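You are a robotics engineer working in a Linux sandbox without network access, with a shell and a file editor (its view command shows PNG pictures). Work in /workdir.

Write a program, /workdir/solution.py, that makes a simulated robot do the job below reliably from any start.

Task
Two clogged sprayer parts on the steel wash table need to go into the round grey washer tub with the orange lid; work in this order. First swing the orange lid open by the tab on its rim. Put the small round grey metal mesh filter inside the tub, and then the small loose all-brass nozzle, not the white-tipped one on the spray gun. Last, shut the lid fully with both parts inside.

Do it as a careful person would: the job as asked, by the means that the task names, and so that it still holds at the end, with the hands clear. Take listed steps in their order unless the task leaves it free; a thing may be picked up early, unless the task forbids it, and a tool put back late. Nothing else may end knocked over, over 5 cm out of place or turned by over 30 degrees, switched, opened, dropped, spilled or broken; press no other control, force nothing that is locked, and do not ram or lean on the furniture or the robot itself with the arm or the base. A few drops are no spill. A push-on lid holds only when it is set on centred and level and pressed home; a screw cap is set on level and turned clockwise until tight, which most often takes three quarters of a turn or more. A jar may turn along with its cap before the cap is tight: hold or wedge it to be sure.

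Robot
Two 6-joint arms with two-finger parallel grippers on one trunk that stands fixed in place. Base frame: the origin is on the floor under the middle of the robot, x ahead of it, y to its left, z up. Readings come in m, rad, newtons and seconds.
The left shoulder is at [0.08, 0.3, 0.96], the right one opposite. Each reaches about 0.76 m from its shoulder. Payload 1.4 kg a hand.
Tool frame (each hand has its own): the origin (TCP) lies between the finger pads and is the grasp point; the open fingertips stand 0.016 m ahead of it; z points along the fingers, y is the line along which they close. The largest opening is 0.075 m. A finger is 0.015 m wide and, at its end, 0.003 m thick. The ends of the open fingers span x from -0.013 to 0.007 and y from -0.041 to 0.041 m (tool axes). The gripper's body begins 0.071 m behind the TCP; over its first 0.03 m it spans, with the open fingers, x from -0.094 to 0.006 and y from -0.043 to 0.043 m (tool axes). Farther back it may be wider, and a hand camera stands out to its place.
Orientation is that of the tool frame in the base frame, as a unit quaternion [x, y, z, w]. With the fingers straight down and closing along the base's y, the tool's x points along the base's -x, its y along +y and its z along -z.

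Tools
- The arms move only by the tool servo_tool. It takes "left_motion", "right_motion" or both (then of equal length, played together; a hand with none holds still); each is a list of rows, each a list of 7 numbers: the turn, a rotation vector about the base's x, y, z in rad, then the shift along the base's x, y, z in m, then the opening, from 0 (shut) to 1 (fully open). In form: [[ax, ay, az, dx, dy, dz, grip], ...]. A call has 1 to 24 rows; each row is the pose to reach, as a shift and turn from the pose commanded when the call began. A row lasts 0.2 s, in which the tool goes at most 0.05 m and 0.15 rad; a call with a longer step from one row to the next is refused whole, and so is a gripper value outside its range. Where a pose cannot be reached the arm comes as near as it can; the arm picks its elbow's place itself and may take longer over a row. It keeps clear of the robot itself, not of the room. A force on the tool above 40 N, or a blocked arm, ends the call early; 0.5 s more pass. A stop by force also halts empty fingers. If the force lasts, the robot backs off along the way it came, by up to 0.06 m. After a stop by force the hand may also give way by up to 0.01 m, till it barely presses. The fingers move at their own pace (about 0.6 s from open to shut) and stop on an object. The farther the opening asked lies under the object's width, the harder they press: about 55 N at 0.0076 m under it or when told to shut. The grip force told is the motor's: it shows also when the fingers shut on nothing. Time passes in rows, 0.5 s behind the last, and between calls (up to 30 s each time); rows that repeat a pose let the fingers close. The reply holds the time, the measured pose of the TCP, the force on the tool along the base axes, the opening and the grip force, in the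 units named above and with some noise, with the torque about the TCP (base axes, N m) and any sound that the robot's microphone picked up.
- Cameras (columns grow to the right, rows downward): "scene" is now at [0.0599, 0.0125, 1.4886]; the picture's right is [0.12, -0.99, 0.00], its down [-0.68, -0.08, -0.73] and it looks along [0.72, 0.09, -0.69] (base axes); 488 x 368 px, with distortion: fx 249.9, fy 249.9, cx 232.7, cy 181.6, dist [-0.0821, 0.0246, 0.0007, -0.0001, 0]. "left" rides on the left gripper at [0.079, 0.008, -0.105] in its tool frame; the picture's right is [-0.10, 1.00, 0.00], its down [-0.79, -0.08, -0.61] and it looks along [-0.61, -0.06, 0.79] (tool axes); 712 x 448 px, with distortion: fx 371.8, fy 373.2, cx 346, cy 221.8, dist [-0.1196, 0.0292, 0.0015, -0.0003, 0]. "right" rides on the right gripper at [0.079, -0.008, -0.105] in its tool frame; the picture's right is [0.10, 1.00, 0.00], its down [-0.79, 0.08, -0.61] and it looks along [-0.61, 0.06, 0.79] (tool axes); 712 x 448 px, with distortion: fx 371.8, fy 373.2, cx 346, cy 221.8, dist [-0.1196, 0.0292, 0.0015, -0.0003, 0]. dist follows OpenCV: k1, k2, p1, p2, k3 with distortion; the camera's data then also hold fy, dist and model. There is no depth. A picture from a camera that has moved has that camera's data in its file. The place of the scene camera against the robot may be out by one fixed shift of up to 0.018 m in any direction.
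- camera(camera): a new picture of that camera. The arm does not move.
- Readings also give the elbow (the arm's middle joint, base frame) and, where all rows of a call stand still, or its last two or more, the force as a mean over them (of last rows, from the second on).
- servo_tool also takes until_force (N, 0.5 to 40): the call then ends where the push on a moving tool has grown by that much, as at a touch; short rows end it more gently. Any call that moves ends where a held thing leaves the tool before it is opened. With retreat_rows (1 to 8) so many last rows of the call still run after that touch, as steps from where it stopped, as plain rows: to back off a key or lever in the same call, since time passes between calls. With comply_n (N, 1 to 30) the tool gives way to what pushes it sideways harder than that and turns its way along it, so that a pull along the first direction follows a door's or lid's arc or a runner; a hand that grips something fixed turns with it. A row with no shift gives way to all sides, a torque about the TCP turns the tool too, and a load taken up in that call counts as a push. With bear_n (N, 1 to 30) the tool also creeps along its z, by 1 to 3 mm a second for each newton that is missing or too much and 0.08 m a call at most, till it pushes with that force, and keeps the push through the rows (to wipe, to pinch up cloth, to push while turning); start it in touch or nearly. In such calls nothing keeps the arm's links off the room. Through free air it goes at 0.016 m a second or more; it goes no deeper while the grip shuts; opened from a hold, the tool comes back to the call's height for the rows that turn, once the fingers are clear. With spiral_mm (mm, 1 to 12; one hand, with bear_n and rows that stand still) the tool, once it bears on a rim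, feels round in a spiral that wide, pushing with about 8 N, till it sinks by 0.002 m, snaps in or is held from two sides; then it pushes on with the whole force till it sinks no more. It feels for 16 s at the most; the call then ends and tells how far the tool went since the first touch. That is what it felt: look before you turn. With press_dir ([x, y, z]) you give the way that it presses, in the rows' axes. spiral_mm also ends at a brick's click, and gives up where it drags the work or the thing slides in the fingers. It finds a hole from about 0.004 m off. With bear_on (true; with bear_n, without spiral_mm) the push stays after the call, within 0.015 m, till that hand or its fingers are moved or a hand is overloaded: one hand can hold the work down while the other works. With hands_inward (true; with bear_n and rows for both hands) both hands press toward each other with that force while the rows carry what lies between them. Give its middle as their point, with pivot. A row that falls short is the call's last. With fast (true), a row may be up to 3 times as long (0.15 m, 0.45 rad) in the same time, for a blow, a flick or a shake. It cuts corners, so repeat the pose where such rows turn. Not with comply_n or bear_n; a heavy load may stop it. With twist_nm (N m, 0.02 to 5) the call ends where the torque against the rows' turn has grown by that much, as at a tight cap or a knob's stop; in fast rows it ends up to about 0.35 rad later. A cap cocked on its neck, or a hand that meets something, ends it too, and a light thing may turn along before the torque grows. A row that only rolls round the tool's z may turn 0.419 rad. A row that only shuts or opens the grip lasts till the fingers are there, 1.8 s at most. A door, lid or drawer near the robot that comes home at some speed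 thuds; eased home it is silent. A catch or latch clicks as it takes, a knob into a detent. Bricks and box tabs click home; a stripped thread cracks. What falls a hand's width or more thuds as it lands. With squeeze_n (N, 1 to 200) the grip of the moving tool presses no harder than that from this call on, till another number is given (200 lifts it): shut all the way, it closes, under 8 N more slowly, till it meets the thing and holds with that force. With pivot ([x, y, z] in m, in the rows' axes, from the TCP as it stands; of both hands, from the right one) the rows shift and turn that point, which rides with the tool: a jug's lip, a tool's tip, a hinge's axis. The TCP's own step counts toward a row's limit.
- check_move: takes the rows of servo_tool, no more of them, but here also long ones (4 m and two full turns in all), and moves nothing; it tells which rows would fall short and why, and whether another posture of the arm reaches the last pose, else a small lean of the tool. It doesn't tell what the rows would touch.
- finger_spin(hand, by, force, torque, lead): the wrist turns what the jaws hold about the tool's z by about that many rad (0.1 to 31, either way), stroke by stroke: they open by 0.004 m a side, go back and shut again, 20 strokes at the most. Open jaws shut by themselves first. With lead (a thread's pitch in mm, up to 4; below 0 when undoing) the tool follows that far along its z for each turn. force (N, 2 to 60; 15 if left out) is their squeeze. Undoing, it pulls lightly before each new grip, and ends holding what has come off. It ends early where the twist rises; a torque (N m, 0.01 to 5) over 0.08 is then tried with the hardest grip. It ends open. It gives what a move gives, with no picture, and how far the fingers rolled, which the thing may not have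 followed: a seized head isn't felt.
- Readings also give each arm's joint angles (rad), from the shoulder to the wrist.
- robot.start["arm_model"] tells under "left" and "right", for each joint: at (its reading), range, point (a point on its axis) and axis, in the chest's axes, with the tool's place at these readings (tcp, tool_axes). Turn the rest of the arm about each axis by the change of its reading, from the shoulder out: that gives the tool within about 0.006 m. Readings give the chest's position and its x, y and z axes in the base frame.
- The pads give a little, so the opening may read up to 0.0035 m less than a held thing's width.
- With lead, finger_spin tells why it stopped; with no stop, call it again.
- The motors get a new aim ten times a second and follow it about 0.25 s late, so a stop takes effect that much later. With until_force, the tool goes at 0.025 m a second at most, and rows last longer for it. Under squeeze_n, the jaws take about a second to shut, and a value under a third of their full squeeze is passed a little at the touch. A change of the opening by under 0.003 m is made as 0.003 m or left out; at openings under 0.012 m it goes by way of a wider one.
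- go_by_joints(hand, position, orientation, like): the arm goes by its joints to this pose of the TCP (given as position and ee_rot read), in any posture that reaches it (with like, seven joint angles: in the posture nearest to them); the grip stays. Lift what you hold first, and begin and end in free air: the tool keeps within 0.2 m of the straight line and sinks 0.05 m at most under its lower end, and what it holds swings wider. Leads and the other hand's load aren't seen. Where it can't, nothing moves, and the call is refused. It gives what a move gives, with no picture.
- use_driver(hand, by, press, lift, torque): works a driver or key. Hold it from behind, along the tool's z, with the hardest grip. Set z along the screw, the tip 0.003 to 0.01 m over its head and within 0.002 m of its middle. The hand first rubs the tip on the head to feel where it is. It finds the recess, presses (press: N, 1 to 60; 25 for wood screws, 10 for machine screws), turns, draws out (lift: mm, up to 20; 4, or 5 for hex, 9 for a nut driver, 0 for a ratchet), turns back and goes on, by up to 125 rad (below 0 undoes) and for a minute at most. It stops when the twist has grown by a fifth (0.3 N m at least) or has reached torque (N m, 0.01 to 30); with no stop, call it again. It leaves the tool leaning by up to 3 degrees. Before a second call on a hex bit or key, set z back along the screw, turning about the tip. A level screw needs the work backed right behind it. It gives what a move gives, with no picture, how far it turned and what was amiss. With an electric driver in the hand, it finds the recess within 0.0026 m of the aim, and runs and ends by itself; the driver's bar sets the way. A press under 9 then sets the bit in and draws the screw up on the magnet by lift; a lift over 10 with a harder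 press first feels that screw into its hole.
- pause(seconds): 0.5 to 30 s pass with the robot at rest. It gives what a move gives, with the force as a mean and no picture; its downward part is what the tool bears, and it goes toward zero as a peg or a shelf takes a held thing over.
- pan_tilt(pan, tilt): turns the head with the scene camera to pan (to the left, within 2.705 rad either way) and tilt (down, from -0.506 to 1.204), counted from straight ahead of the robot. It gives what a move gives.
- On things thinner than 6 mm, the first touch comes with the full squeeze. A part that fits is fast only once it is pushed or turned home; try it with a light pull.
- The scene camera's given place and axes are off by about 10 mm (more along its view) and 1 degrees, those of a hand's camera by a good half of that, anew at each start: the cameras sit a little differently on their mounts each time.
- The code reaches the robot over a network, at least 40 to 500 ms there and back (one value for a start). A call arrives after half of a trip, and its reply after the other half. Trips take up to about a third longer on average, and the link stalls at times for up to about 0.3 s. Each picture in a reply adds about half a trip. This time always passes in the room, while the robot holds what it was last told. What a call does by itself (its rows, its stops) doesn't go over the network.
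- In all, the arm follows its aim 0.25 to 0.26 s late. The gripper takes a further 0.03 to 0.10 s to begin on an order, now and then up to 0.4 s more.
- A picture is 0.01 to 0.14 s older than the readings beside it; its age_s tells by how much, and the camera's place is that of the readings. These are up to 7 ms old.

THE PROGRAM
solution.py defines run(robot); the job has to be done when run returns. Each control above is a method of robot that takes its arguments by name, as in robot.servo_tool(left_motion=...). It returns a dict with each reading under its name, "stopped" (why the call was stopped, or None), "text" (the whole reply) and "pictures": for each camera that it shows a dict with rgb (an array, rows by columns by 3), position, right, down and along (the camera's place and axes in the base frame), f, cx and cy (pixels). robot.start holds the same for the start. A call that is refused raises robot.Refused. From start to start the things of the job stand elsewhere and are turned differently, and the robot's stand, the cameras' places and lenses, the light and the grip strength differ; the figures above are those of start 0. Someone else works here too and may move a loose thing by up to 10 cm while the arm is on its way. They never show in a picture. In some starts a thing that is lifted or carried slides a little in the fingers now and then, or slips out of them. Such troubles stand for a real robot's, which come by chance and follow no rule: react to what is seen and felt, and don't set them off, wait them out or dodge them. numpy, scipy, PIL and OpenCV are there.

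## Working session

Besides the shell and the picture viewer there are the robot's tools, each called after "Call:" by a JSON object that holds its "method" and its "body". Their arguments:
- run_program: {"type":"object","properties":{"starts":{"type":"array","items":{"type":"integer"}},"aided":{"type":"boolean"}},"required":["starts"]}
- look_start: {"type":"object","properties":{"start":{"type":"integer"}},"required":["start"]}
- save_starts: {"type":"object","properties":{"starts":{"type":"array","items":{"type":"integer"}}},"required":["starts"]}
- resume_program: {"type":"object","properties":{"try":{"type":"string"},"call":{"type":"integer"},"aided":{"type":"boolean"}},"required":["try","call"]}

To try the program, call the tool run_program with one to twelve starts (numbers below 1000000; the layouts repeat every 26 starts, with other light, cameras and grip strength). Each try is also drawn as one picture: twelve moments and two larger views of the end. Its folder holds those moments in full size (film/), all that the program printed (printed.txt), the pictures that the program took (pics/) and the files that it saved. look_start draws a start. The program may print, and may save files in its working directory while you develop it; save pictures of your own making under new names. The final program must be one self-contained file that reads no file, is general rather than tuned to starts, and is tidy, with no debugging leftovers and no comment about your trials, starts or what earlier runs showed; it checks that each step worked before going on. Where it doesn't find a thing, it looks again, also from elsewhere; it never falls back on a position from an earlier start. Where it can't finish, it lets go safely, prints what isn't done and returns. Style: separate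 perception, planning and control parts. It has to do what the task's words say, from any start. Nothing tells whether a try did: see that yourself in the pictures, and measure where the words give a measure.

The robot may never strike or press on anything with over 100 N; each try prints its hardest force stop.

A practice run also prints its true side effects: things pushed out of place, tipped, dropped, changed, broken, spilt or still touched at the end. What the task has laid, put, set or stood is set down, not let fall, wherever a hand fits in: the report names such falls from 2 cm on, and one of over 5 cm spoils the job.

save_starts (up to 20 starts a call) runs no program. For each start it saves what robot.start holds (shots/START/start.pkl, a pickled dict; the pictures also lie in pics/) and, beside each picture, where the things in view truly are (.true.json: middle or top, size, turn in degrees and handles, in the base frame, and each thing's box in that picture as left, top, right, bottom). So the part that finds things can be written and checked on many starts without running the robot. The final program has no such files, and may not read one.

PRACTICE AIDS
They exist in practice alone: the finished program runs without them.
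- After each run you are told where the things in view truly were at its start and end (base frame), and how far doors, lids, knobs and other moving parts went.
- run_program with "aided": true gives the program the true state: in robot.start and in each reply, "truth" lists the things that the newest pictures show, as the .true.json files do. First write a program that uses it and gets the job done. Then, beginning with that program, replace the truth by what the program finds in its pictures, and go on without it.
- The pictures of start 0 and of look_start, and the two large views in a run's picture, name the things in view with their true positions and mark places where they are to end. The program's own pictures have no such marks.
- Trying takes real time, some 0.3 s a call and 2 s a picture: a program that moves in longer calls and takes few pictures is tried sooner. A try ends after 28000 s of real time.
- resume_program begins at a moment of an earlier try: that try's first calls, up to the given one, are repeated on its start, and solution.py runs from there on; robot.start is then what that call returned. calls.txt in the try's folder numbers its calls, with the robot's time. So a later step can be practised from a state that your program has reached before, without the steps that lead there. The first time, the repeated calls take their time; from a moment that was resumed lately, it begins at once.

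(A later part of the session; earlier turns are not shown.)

```bash
cd /workdir && ls && wc -l src/* && cat dev/build.sh && cat dev/wrap.py && ls runs | tail -20
```

```text
dev
pics
runs
sheet.py
shots
solution.py
src
start0
summ.py
zoom.py
  100 src/control.py
  315 src/geometry.py
  579 src/job.py
  170 src/parts.py
  324 src/perception.py
  498 src/planning.py
 1986 total
#!/bin/bash
cd /workdir; cat src/geometry.py src/perception.py src/parts.py src/planning.py src/control.py src/job.py "$@" > solution.py; python3 -c "import solution"


import pickle, time, traceback
LOG = []
TRUE = {}
class Proxy:
    def __init__(self, robot):
        self._r = robot; self.start = robot.start; self.Refused = robot.Refused; self.n = 0; self._take(robot.start); LOG.append(dict(name="start", reply=robot.start))
    def _take(self, r):
        t = r.get("truth"); t = t["things"] if isinstance(t, dict) else t
        for x in t or []:
            o = TRUE.get(x["name"])
            if o and x["name"] in ("foam cannon mesh filter", "clogged brass nozzle", "pad washer") and np.linalg.norm(np.subtract(o["centre"], x["centre"])) > 0.015 and x["centre"][2] < 0.86:
                say("MOVED", x["name"], o["centre"], "->", x["centre"], "tilt", x.get("tilt"), "from tub %.3f" % np.linalg.norm(x["centre"][:2] - true_tub()[:2]))
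        TRUE.update({x["name"]: x for x in t or []}); TRUE["fresh"] = [x["name"] for x in t or []]
    def __getattr__(self, name):
        def call(**kw):
            r = getattr(self._r, name)(**kw); self.n += 1; self._take(r)
            LOG.append(dict(n=self.n, name=name, kw=kw, reply=r))
            extra = [l[:150] for l in r["text"].split("\n") if l.startswith(("heard", "stopped")) or "short" in l] + ([r["stopped"]] if r.get("stopped") else [])
            if extra: say("   !", extra)
            return r
        return call
def say(*a):
    LOG.append(dict(name="say", text=" ".join(str(x) for x in a)))
def true_tub():
    l = TRUE.get("pad washer lid")
    if not l: return np.zeros(4)
    a = np.array(l["axis"]); u = unit(np.cross(UP, a)); P = np.array(l["pivot"])
    return np.r_[(P + HINGE * u)[:2], math.atan2(u[1], u[0]), math.radians(l["now"])]
_observe = Belief.observe_lid
def observe(self, name, picture, blockers):
    before = (self.mean.copy(), self.spread.copy(), dict(self.mounts)); self.quality = ()
    ok = _observe(self, name, picture, blockers); t = true_tub(); d = self.mean[:4] - t
    LOG.append(dict(name="lid", cam=name, picture=picture, blockers=blockers, before=before, after=self.mean.copy(), ok=ok, true=t))
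    say("   lid", name, ok, np.round(self.quality).astype(int), "angle %.1f+-%.1f" % (math.degrees(self.angle), math.degrees(self.spread[3, 3] ** .5)),
        "true" if "pad washer lid" in TRUE["fresh"] else "old", np.round(t * [1, 1, 57.3, 57.3], 3), "err", np.round([d[0] * 1000, d[1] * 1000, wrap(d[2]) * 57.3], 1))
    return ok
Belief.observe_lid = observe
NAME = {FILTER: "foam cannon mesh filter", NOZZLE: "clogged brass nozzle"}
def spy(owner, name, text):
    old = owner[name] if isinstance(owner, dict) else getattr(owner, name)
    def new(*a, **k):
        t = time.process_time(); r = old(*a, **k); line = text(r, *a, **k)
        if line: say(name, line, "(%.0fs)" % (time.process_time() - t))
        return r
    if isinstance(owner, dict): owner[name] = new
    else: setattr(owner, name, new)
mm = lambda v: np.round(np.array(v) * 1000, 1)
def _look(r, self, camera, cells, stances=None):
    t = TRUE.get(NAME[self.part]); F = self.finder
    LOG.append(dict(name="part", cam=camera, picture=F.camera.picture, place=F.camera.place, axes=F.camera.axes, part=self.part.name, cells=cells,
                    blockers=self.worker.blockers(camera), belief=self.belief.mean.copy(), true=t, found=[(s.middle, s.stance, s.score) for s in r]))
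    rank = [(k, round(s.score, 2)) for k, s in enumerate(r) if t and np.linalg.norm(s.middle - t["centre"]) < 0.03]
    return "%s %s " % (self.part.name[0], camera) + " | ".join("%.2f%s %s" % (s.score, "" if Part.upright(s.stance) else "L", s.middle.round(3)) for s in r[:1]) + (
        " next %.2f" % r[1].score if len(r) > 1 else "") + (" err %s tilt %s" % (mm(r[0].middle - t["centre"]), t["tilt"]) if rank and rank[0][0] == 0 else " MISS %s %s" % (rank, t and t["centre"]))
spy(Seeker, "look", _look)
G = globals()
spy(G, "plan_turn", lambda r, *a: r and "%s up %s %.0f>%.0f" % (r[0].arm.side, r[0].rot[2].round(2), r[1][0].heading * 57.3, r[1][-1].heading * 57.3))
spy(G, "plan_stroke", lambda P, *a: P and "%s%d cost %.1f %.0f>%.0f" % (P[0].touch.arm.side, P[0].touch.finger, P[-1].cost, P[0].angle * 57.3, P[-1].angle * 57.3))
spy(G, "plan_transfer", lambda g, *a: g and "%s cost %.1f up %s y %s clutter %d" % (g.arm.side, g.cost, g.rot[2].round(2), g.rot[:, 1].round(2), len(a[5])))
def _dep(d, *a):
    if d and "plan_transfer" not in "".join(traceback.format_stack()): return "cost %.1f fall %.0f up %s way %s" % (d.cost, d.fall * 1000, d.rot[2].round(2), d.way.round(2))
spy(G, "plan_deposit", _dep)
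spy(LidWork, "flick", lambda r, self, pose, h: "%s cost %.1f height %.3f" % (pose.touch.arm.side, pose.cost, h))
spy(Rig, "set_grip", lambda r, self, side, width, **k: width < 0.05 and "%s %.3f -> %.4f tip z %.4f" % (side, width, self.width(side), (self.pose(side)[0] + self.pose(side)[1] @ NIB)[2]))
spy(Rig, "settle", lambda r, *a, **k: r > 0.004 and "miss %.1f" % (r * 1000))
spy(Rig, "learn", lambda r, self, side, q, gain=0.8, effort=1.0: effort > 1 and self.miss(side, q) > 0.012 and "miss %.1f trim %s" % (self.miss(side, q) * 1000, self.trims[side].round(3)))
spy(Worker, "see_furniture", lambda r, self, p: "foamer %s edge %.3f" % (self.foamer.round(3), self.edge) + (" err %s" % mm(self.foamer - np.array(TRUE["forty degree nozzle"]["centre"][:2]) - [0.23, 0.185]) if "forty degree nozzle" in TRUE else ""))
def _setback(self, *a): Exception.__init__(self, *a); say("SETBACK", *a); print("setback:", *a)
Setback.__init__ = _setback
main = run
def run(robot):
    np.set_printoptions(suppress=True, linewidth=200)
    try:
        main(Proxy(robot))
    except Exception:
        print(traceback.format_exc()[-700:])
    finally:
        pickle.dump(LOG, open("log.pkl", "wb"))
        n = 0; lines = []
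        for e in LOG:
            n = e.get("n", n)
            if e["name"] == "say": lines.append("%3d %s" % (n, e["text"]))
        open("notes.txt", "w").write("\n".join(lines) + "\n")
_pick = PartWork.pick
def pick(self, grasp, sighting):
    _pick(self, grasp, sighting); side = self.grasp.arm.side; cam = self.worker.snapshot(side); pos, rot = self.rig.pose(side); t = TRUE.get(NAME[self.part])
    LOG.append(dict(name="held", picture=cam.picture, place=cam.place, axes=cam.axes, pos=pos, rot=rot, load=self.worker.loads[side], part=self.part.name, true=t, side=side, up=self.grasp.rot[2]))
    say("held", "err", t and mm(pos + rot @ self.worker.loads[side][:3] - t["centre"]), "tilt", t and t["tilt"])
PartWork.pick = pick
spy(Reach, "route", lambda p, self, a, b: (p is None or len(p) > 2) and "%s legs %s clear %.0f" % (self.arm.side, p and len(p) - 1, p and 1000 * np.percentile(self.clearance(densify(p)), 20) or 0))
014_start10
014_start4
014_start7
015_start17
015_start4
015_start8
016_start1
016_start11
016_start12
016_start13
016_start2
016_start5
016_start8
016_start9
017_start1
017_start14
017_start15
017_start16
017_start8
017_start9
```

```bash
cd /workdir && cat src/job.py
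```

```text
# ---------------------------------------------------------------------------
# The job
# ---------------------------------------------------------------------------

class Setback(Exception):
    """A step went wrong; a fresh look and another try may mend it."""


class Worker:
    """Moving about and looking: what all steps of the job share."""

    def __init__(self, robot):
        self.robot = robot
        self.arms = {side: Arm(robot.start, side) for side in SIDES}
        self.belief = Belief(self.arms)
        self.rig = Rig(robot, self.arms, self.belief)
        self.foamer = self.edge = None
        self.parked = set()
        self.loads = {}

    @property
    def room(self):
        return Room(self.belief.tub, self.foamer)

    @property
    def free_arms(self):
        return {side: arm for side, arm in self.arms.items() if side not in self.loads}

    def reach(self, side, width=None):
        width = self.rig.width(side) if width is None else width
        return Reach(self.arms[side], self.room, self.belief.angle, width, self.loads.get(side))

    def rest_posture(self, side):
        out = 1 if side == "left" else -1
        rot = turn(UP * out * 0.27) @ turn([0, -0.9, 0]) @ np.diag([-1.0, 1.0, -1.0])
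        return self.arms[side].inverse(np.array([0.42, out * 0.40, 1.10]), rot)[0]

    def move(self, side, path, step=0.04):
        if not self.rig.follow(side, path, step):
            raise Setback("the %s arm was stopped: %s" % (side, self.rig.reading["stopped"]))

    def fly(self, side, goal):
        """Takes a hand out of any tight place, and through free air to a posture."""
        self.withdraw(side)
        reach = self.reach(side)
        path = reach.route(self.rig.joints(side), goal)
        if path is None:
            raise Setback("there is no free way for the %s arm" % side)
        self.parked.discard(side)
        self.rig.trims[side] = np.zeros(6)
        self.move(side, path[1:], np.clip(np.percentile(reach.clearance(densify(path)), 20), 0.015, 0.04))

    def travel(self, side, goal):
        self.park("left" if side == "right" else "right")
        self.fly(side, goal)

    def park(self, side):
        if side not in self.parked:
            self.fly(side, self.rest_posture(side))
            self.parked.add(side)

    def park_both(self):
        for side in SIDES:
            self.park(side)

    def withdraw(self, side):
        reach, q = self.reach(side), self.rig.joints(side)
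        if reach.clearance(q)[0] < 0.012:
            self.move(side, reach.escape(q, 0.5 * UP - self.rig.pose(side)[1][:, 2])[1:], 0.015)

    def blockers(self, camera):
        """Balls for those parts of the arms that may hide something from a camera."""
        balls = []
        for side in SIDES:
            hand = np.vstack(hand_balls(side, self.rig.width(side)))
            own = side == camera
            middles, radii = self.arms[side].balls(self.rig.joints(side), hand)
            shown = np.nonzero(hand[:, 2] > -0.09)[0] if own else slice(None)
            balls.append(np.c_[middles[0], radii + (0.003 if own else 0.012)][shown])
        return np.vstack(balls)

    def snapshot(self, camera):
        return self.belief.camera(camera, self.rig.picture(camera))[0]

    def see_lid(self, camera):
        return self.belief.observe_lid(camera, self.rig.picture(camera), self.blockers(camera))

    def confirm_lid(self, side):
        """Makes sure, by a hand's camera or else by the head's, that the tub hasn't been moved."""
        if not self.see_lid(side) and self.see_lid("scene") is False:
            raise Setback("the lid is not where it was")

    def raise_hands(self):
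        """Lifts both hands, and learns from the fingers in their pictures how the cameras are mounted."""
        for side in SIDES:
            pos, rot = self.rig.pose(side)
            self.rig.follow(side, [self.arms[side].inverse(pos + 0.06 * UP, rot)[0], self.rest_posture(side)])
            self.parked.add(side)
            pos, rot = self.rig.read_pose(side)
            given = Camera(self.rig.picture(side))
            lens, axes = rot.T @ (given.place - pos), rot.T @ given.axes
            views = [Camera(picture, lens, axes) for picture in (self.robot.start["pictures"][side], given.picture)]
            self.belief.mounts[side] = (lens, axes, lens_shift(views, self.rig.width(side)))

    def get_ready(self):
        """Finds the tub and the things round it, and learns the errors of the arms and the cameras."""
        self.raise_hands()
        for pan, tilt in ((0.0, 0.78), (0.3, 0.7), (-0.3, 0.7), (0.0, 0.95)):
            self.robot.pan_tilt(pan=pan, tilt=tilt)
            picture = self.rig.picture("scene")
            if self.belief.find_tub(picture, self.blockers("scene")) and self.see_furniture(picture):
                break
        else:
            raise Setback("the tub and the pump bottle behind it weren't found")
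        for side in SIDES:
            self.survey_lid(side, 2)
        self.see_furniture(picture)

    def see_furniture(self, picture):
        camera = self.belief.camera("scene", picture)[0]
        foamer = find_foamer(camera)
        if foamer is not None:
            self.foamer, self.edge = foamer, find_table_edge(camera)
        return foamer is not None

    def regroup(self):
        """Clears the view and finds the tub anew."""
        self.park_both()
        self.belief.doubt(place=0.003, heading=0.02, angle=0.03)
        if self.see_lid("scene"):
            return
        self.belief.expect_angle(self.belief.angle, 0.5)
        if not self.belief.find_tub(self.rig.picture("scene"), self.blockers("scene")):
            if not any(self.survey_lid(side) for side in SIDES):
                raise Setback("the tub wasn't found")

    def view_of(self, side, places, odds, distance, unlike):
        return plan_view(self.reach(side, JAW), self.belief.mounts[side], self.rig.joints(side),
                         places, odds, distance, unlike)

    def survey_lid(self, side, views=1):
        """Looks at the whole lid with a hand's camera; tells whether it was found."""
        tried, found = [], 0
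        while found < views and len(tried) < views + 2:
            middle = self.belief.tub.from_lid([[HINGE + 0.01, 0, 0]], self.belief.angle)
            q = self.view_of(side, middle, np.ones(1), 0.32, tried)[1]
            if q is None:
                break
            self.travel(side, q)
            tried.append(q)
            found += bool(self.see_lid(side))
        return found > 0


class TubWork:
    """Turning the tub where its tab points away from the robot, out of good reach, and turning it back."""

    def __init__(self, worker, lid):
        self.worker, self.rig, self.belief, self.lid = worker, worker.rig, worker.belief, lid
        self.home = None            # where the tub stood, once it has been touched

    def present(self):
        tub = self.belief.tub
        if self.home is None and abs(wrap(tub.heading)) > math.radians(60):
            return
        self.home = home = self.home or tub
        sideways = math.radians(92 if home.middle[1] < 0.015 else -92)
        self.bring(Tub(*home.middle[:2], home.heading - wrap(home.heading) + sideways), 0.03, 0.35)

    def restore(self):
        if self.home:
            self.bring(self.home, 0.02, 0.15)
            self.lid.seat()

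    def bring(self, goal, distance, angle):
        """Turns the tub, stroke by stroke, till it is within a distance and an angle of a goal."""
        for _ in range(5):
            tub = self.belief.tub
            if np.linalg.norm(tub.middle - goal.middle) < distance and abs(wrap(tub.heading - goal.heading)) < angle:
                return
            self.stroke(Tub(*goal.middle[:2], tub.heading + wrap(goal.heading - tub.heading)))
        raise Setback("the tub didn't follow the hand")

    def stroke(self, goal):
        worker, rig = self.worker, self.rig
        plan = plan_turn(worker.arms, worker.room, goal)
        if plan is None:
            raise Setback("the tub's hinge block is out of reach")
        grip, tubs = plan
        side = grip.arm.side
        rig.set_grip(side, JAW)
        worker.travel(side, grip.joints(tubs[0], grip.STAND_OFF))
        worker.confirm_lid(side)
        start = self.belief.tub
        for off in (grip.STAND_OFF, 0.02, 0.0):
            rig.settle(side, grip.joints(start, off))
        unloaded, tub = rig.trims[side].copy(), start
        rig.set_grip(side, 0.0, squeeze=200)
        for place in tubs[1:] + 3 * tubs[-1:]:
            q = grip.joints(place)
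            if rig.width(side) < 0.05 or rig.miss(side, q) < 0.004 or not rig.follow(side, [q], 0.012):
                break
            tub = place
            rig.learn(side, q, 0.7, effort=2.5)
        rig.trims[side] = unloaded
        rig.follow(side, [rig.joints(side)], 0.015)
        rig.set_grip(side, JAW)
        self.belief.mean[:3] = np.r_[tub.middle[:2], tub.heading]
        self.belief.doubt(place=0.015, heading=0.12)
        pos, rot = rig.pose(side)
        worker.move(side, [grip.arm.inverse(pos - grip.STAND_OFF * rot[:, 2], rot)[0]], 0.015)
        worker.see_lid("scene")
        worker.regroup()


class LidWork:
    """Opening and shutting the lid."""

    AJAR = math.radians(2.5)
    HALF = math.radians(55)

    def __init__(self, worker):
        self.worker, self.rig, self.belief = worker, worker.rig, worker.belief

    def open(self):
        if self.belief.angle < 0.05:
            self.unlatch()
        for _ in range(4):
            if self.belief.angle > self.belief.tub.wide - 0.06:
                return
            self.swing(self.belief.tub.wide)
        raise Setback("the lid opened only %.0f degrees" % math.degrees(self.belief.angle))

    def swing(self, goal):
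        poses = self.plan(goal)
        self.leave(poses[-1], self.stroke(poses))

    def shut(self):
        self.rig.clicks = 0
        for _ in range(4):
            self.push_down((10, 15, 20, 25, 30))
            if self.rig.clicks and self.belief.angle < 0.06:
                return
        raise Setback("the lid's catch didn't click")

    def seat(self):
        """Presses the shut lid down once more, after a pinch on its hinge has lifted it against the catch."""
        self.rig.clicks = 0
        self.push_down((10,))
        if self.belief.angle > 0.03:
            self.shut()

    def push_down(self, forces):
        poses = self.plan(self.AJAR)
        unloaded = self.stroke(poses)
        if poses[-1].angle < self.AJAR + 0.01:
            self.press(poses[-1], forces)
        self.leave(poses[-1], unloaded)

    def plan(self, goal):
        start = self.belief.angle if goal > self.AJAR else max(self.belief.angle, self.AJAR + 0.05)
        poses = plan_stroke(self.worker.free_arms, self.worker.room, start, goal)
        if not poses:
            raise Setback("no finger can get at the lid")
        return poses

    def unlatch(self):
        pose = plan_flick(self.worker.free_arms, self.worker.room)
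        if pose is None:
            raise Setback("no finger can get under the tab")
        self.approach(pose, RUN_UP)
        for height in (0.075, 0.095, 0.115, 0.135):
            self.flick(pose, height)
            if self.belief.angle > 0.05:
                return
        raise Setback("the lid's catch didn't let go")

    def way_out(self, pose, off):
        """Postures from just off a touch of the lid out into free air."""
        tub, touch = self.belief.tub, pose.touch
        away = 0.3 * touch.face * tub.lid_axes(pose.angle)[:, 2] + 0.4 * UP - pose.pose(tub)[1][:, 2]
        return self.worker.reach(touch.arm.side, touch.width).escape(pose.joints(tub, off), away)

    def approach(self, pose, off):
        """Brings a finger to just off the lid, guided by the hand's camera."""
        side = pose.touch.arm.side
        self.worker.withdraw(side)
        self.rig.set_grip(side, pose.touch.width)
        self.worker.travel(side, self.way_out(pose, off)[-1])
        self.worker.confirm_lid(side)
        way = self.way_out(pose, off)
        self.rig.settle(side, way[-1], 0.003)
        self.worker.move(side, way[-2::-1], 0.012)
        self.worker.confirm_lid(side)
        self.rig.settle(side, pose.joints(self.belief.tub, off))

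    def flick(self, pose, height):
        """Strikes up under the tab: the tub is too light to stay put under a slow pull against the catch."""
        side, tub = pose.touch.arm.side, self.belief.tub
        self.rig.settle(side, pose.joints(tub, RUN_UP))
        pos, rot = self.rig.aims[side]
        self.rig.send(side, [(pos + height * UP - 0.1 * height * tub.axes[:, 0], rot)], fast=True)
        self.rig.follow(side, [pose.joints(tub, RUN_UP)], 0.015)
        self.belief.doubt(place=0.004, heading=0.03)
        self.belief.expect_angle(0.05, 0.15)
        if not any([self.worker.see_lid("scene"), self.worker.see_lid(side)]):
            raise Setback("the lid was lost from sight")

    def stroke(self, poses):
        """Pushes the lid along its arc, making up for what the soft arm gives way; returns the arm's trim unloaded."""
        side = poses[0].touch.arm.side
        self.approach(poses[0], 0.012)
        unloaded = self.rig.trims[side].copy()
        tub = self.belief.tub
        for a, b in zip(poses, poses[1:]):
            path = [a.toward(b, share).joints(tub) for share in (0.33, 0.67, 1.0)]
            if not self.rig.follow(side, path, 0.012):
                break
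            self.rig.learn(side, path[-1], 0.6)
        return unloaded

    def press(self, pose, forces):
        """Presses the lid home in short pushes, each a little harder, till the catch clicks."""
        rig, arm = self.rig, pose.touch.arm
        q = rig.joints(arm.side)
        nib = rig.pose(arm.side)[1] @ pose.touch.nib
        give = arm.jacobian(q).T @ np.r_[-UP, np.cross(nib, -UP)] / arm.STIFFNESS
        for force in forces:
            if rig.clicks:
                break
            down = rig.rows(arm.side, [q + force * give], 0.03)
            rig.send(arm.side, down + [down[-1]] * 2 + rig.rows(arm.side, [q], 0.04, down[-1]))

    def leave(self, pose, unloaded):
        side = pose.touch.arm.side
        self.belief.expect_angle(pose.angle, 0.12)
        self.belief.doubt(place=0.004, heading=0.03)
        self.rig.trims[side] = unloaded
        self.rig.follow(side, self.way_out(pose, 0.012), 0.012)
        self.worker.see_lid(side)
        self.worker.regroup()


class Seeker:
    """Finding one part, on the table or in the tub."""

    SURE = 0.5

    def __init__(self, worker, part):
        self.worker, self.belief, self.part = worker, worker.belief, part
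        self.may_lie = False        # whether it may have toppled
        self.last_place = None
        self.finder = None          # of the newest picture
        self.views = []             # the arm, target and posture of each look so far

    def look(self, camera, cells, stances=None):
        """Sightings of the part in these cells in a new picture; the best comes first."""
        tub, angle = self.belief.tub, self.belief.angle
        self.finder = PartFinder(self.worker.snapshot(camera), self.part, self.worker.blockers(camera))

        def search(stances):
            found = self.finder.search(cells, stances, lambda points, eye: tub.hides(points, eye, angle),
                                       8 if camera == "scene" else 3)
            return [sighting for sighting in found if sighting.middle[0] > self.worker.edge]
        found = search(stances or self.part.stances[:1])
        if self.may_lie and not stances and not (found and found[0].score > self.SURE + 0.12):
            lying = search(self.part.stances[1:])
            if lying and not (found and found[0].score > lying[0].score - 0.04):
                found = lying
        return found

    def sure(self, found):
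        return found[0] if found and found[0].score > self.SURE else None

    def locate(self):
        """Looks with the hands' cameras where the part is likeliest to be; the head's camera gives hints."""
        tub, odds = self.belief.tub, Odds(self.belief.tub, self.worker.edge)
        likes = []
        if self.last_place is not None:
            odds.expect(self.last_place, 0.05)
        for count in range(14):
            if count == (0 if self.last_place is None else 2):
                self.worker.park_both()
                for sighting in self.look("scene", odds.cells, self.part.stances[:1]):
                    odds.favour(sighting)
            side = self.go_to_view(odds)
            if side is None:
                odds.rule_out([])
                continue
            found = self.look(side, odds.cells)
            if self.sure(found):
                self.last_place = found[0].middle
                return found[0]
            places = odds.cells + 0.01 * UP
            odds.rule_out(self.finder.shows(places) & ~tub.hides(places, self.finder.camera.place, self.belief.angle))
            if found and found[0].score > 0.33 and all(np.linalg.norm(found[0].middle - like) > CELL for like in likes):
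                likes.append(found[0].middle)
                odds.expect(found[0].middle, CELL / 2)
        self.may_lie = True
        raise Setback("the %s wasn't found" % self.part.name)

    def go_to_view(self, odds):
        """Takes a hand to where it sees the likeliest cell, in a way not yet tried; tells which hand, if any."""
        places = odds.cells + 0.01 * UP
        target, options = places[np.argmax(odds.weights)], []
        for side, distance in itertools.product(SIDES, (0.27, 0.35)):
            unlike = [q for arm, place, q in self.views if arm == side and np.linalg.norm(place - target) < 1.5 * CELL]
            cost, q = self.worker.view_of(side, places, odds.weights, distance, unlike)
            options.append((cost + 4 * np.linalg.norm(self.worker.arms[side].points[0] - target), side, q))
        _, side, q = min(options, key=lambda option: option[0])
        if q is None:
            return None
        self.views.append((side, target, q))
        self.worker.rig.set_grip(side, JAW)
        self.worker.travel(side, q)
        return side

    def follow_up(self, side, sighting, tolerance):
        """Sees the part again from nearer, unless the tub is in the way; it must still be about where it was."""
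        found = self.look(side, cells_round(sighting.middle, 0.02, TABLE), [sighting.stance])
        if found and found[0].score > self.SURE - 0.1 and np.linalg.norm(found[0].middle - sighting.middle) < tolerance:
            return found[0]
        if self.belief.tub.screens(sighting.middle, self.finder.camera.place[None], self.belief.angle)[0]:
            return sighting
        raise Setback("the %s is not where it was" % self.part.name)


class PartWork:
    """Taking one part from the table to the tub's floor."""

    def __init__(self, worker, lid, part, taken):
        self.worker, self.rig, self.belief = worker, worker.rig, worker.belief
        self.lid, self.part, self.taken = lid, part, taken
        self.seeker = Seeker(worker, part)
        self.grasp = None           # while the part is held
        self.grasped = None         # where it was last taken from

    def put(self):
        if not self.holding():
            sighting = self.seeker.locate()
            if not self.inside(sighting.middle):
                self.pick(self.get_at(sighting), sighting)
        if self.holding():
            if self.belief.angle < self.belief.tub.wide - 0.15:
                self.lid.open()
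            sighting = self.deposit()
        self.taken.append(self.belief.tub.axes.T @ (sighting.middle - self.belief.tub.middle))

    def holding(self):
        """Whether the part is still between the fingers."""
        side = self.grasp and self.grasp.arm.side
        if side and self.rig.width(side) < 0.008:
            self.seeker.last_place = self.rig.pose(side)[0]
            self.let_go(JAW)
        return self.grasp is not None

    def let_go(self, width):
        side, self.grasp = self.grasp.arm.side, None
        self.worker.loads.pop(side, None)
        self.rig.set_grip(side, width)

    def inside(self, place):
        return np.linalg.norm((place - self.belief.tub.middle)[..., :2], axis=-1) < 0.1

    def taken_places(self):
        return [self.belief.tub.middle + self.belief.tub.axes @ place for place in self.taken]

    def get_at(self, sighting):
        """Plans the grasp. For a part that stands behind the hinge, the lid is lowered and a new try is called for."""
        def plan(angle):
            return plan_transfer(self.worker.arms, self.worker.room, angle, self.part, sighting,
                                 self.seeker.finder.clutter(sighting), self.taken_places())
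        grasp = plan(self.belief.angle)
        cost = grasp.cost if grasp else np.inf
        if cost > 3 and self.belief.angle > self.lid.HALF + 0.2:
            easier = plan(self.lid.HALF)
            if easier and easier.cost < cost - 2:
                self.lid.swing(self.lid.HALF)
                raise Setback("the lid was in the way of the %s" % self.part.name)
        if grasp is None:
            raise Setback("the %s is out of reach" % self.part.name)
        return grasp

    def pick(self, grasp, sighting):
        worker, rig = self.worker, self.rig
        side = grasp.arm.side
        rig.set_grip(side, JAW)
        worker.travel(side, grasp.joints(sighting, grasp.HOVER))
        sighting = self.seeker.follow_up(side, sighting, 0.025)
        rig.set_grip(side, grasp.width)
        rig.settle(side, grasp.joints(sighting, grasp.HOVER), 0.004)
        rig.settle(side, grasp.joints(sighting, grasp.NEAR))
        sighting = self.seeker.follow_up(side, sighting, 0.012)
        rig.settle(side, grasp.joints(sighting, grasp.NEAR), 0.003)
        rig.settle(side, grasp.joints(sighting), 0.0015)
        rig.set_grip(side, 0.0)
        self.grasp, self.grasped, self.seeker.may_lie = grasp, sighting, True
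        worker.loads[side] = np.r_[grasp.load(sighting), self.part.radius]
        rig.follow(side, [grasp.joints(sighting, grasp.HOVER)], 0.012)
        if not self.holding():
            raise Setback("the %s slid out of the fingers" % self.part.name)

    def put_back(self):
        """Sets a part that is still held down where it was taken from."""
        if self.holding():
            grasp, side = self.grasp, self.grasp.arm.side
            self.worker.travel(side, grasp.joints(self.grasped, grasp.HOVER))
            self.rig.settle(side, grasp.joints(self.grasped, 0.002))
            self.let_go(grasp.width)
            self.rig.follow(side, [grasp.joints(self.grasped, grasp.HOVER)], 0.012)

    def deposit(self):
        """Sets the held part on the tub's floor, and returns a sighting of it there."""
        worker, rig, side = self.worker, self.rig, self.grasp.arm.side
        load = worker.loads[side][:3]
        deposit = plan_deposit(self.grasp.arm, worker.room, self.belief.angle, self.part, load, self.grasp.rot[2],
                               self.taken_places())
        if deposit is None:
            raise Setback("the hand doesn't fit into the tub")
        way = deposit.STEPS[::-1]
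        try:
            worker.travel(side, deposit.joints(self.belief.tub, way[0]))
            worker.confirm_lid(side)
            tub = self.belief.tub
            rig.settle(side, deposit.joints(tub, way[0]), 0.003)
            for lift in way[1:]:
                worker.move(side, [deposit.joints(tub, lift)], 0.012)
                rig.learn(side, deposit.joints(tub, lift), 0.6)
            rig.settle(side, deposit.joints(tub), 0.004, 1)
        finally:
            held = self.holding()
        pos, rot = rig.pose(side)
        self.seeker.last_place = pos + rot @ load
        low = self.seeker.last_place[2] - self.part.height / 2 - TUB_FLOOR < 0.042
        if held and low:
            self.let_go(rig.width(side) + 0.013)
        rig.follow(side, [deposit.joints(tub, lift) for lift in deposit.STEPS[1:]], 0.012)
        if self.holding():
            raise Setback("the hand didn't get down into the tub")
        rig.set_grip(side, JAW)
        found = self.seeker.look(side, cells_round(tub.middle, 0.07, TUB_FLOOR))
        sighting = self.seeker.sure(found) or self.seeker.locate()
        if not self.inside(sighting.middle):
            raise Setback("the %s lies outside the tub" % self.part.name)
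        return sighting


def persist(worker, step, tries):
    """Carries out a step, and after a setback looks again and repeats it. Returns the last trouble, if it failed."""
    trouble = None
    for _ in range(tries):
        try:
            if trouble:
                worker.regroup()
            step()
            return None
        except (Setback, worker.robot.Refused) as setback:
            trouble = str(setback)
    return trouble


def run(robot):
    worker = Worker(robot)
    lid, taken = LidWork(worker), []
    tub = TubWork(worker, lid)
    parts = [PartWork(worker, lid, part, taken) for part in (FILTER, NOZZLE)]
    steps = [("find the tub", worker.get_ready, 1), ("get at the tab", tub.present, 3), ("open the lid", lid.open, 3),
             *(("put the %s into the tub" % work.part.name, work.put, 9) for work in parts),
             ("shut the lid", lid.shut, 3), ("leave the tub as it stood", tub.restore, 3)]
    for done, (_, step, tries) in enumerate(steps):
        trouble = persist(worker, step, tries)
        if trouble:
            for last_step in [work.put_back for work in parts] + [worker.park_both]:
                persist(worker, last_step, 2)
            print("Not done: %s (%s)." % ("; ".join(name for name, _, _ in steps[done:]), trouble))
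            return
    print("Done: both parts are in the tub and the lid is shut.")
```

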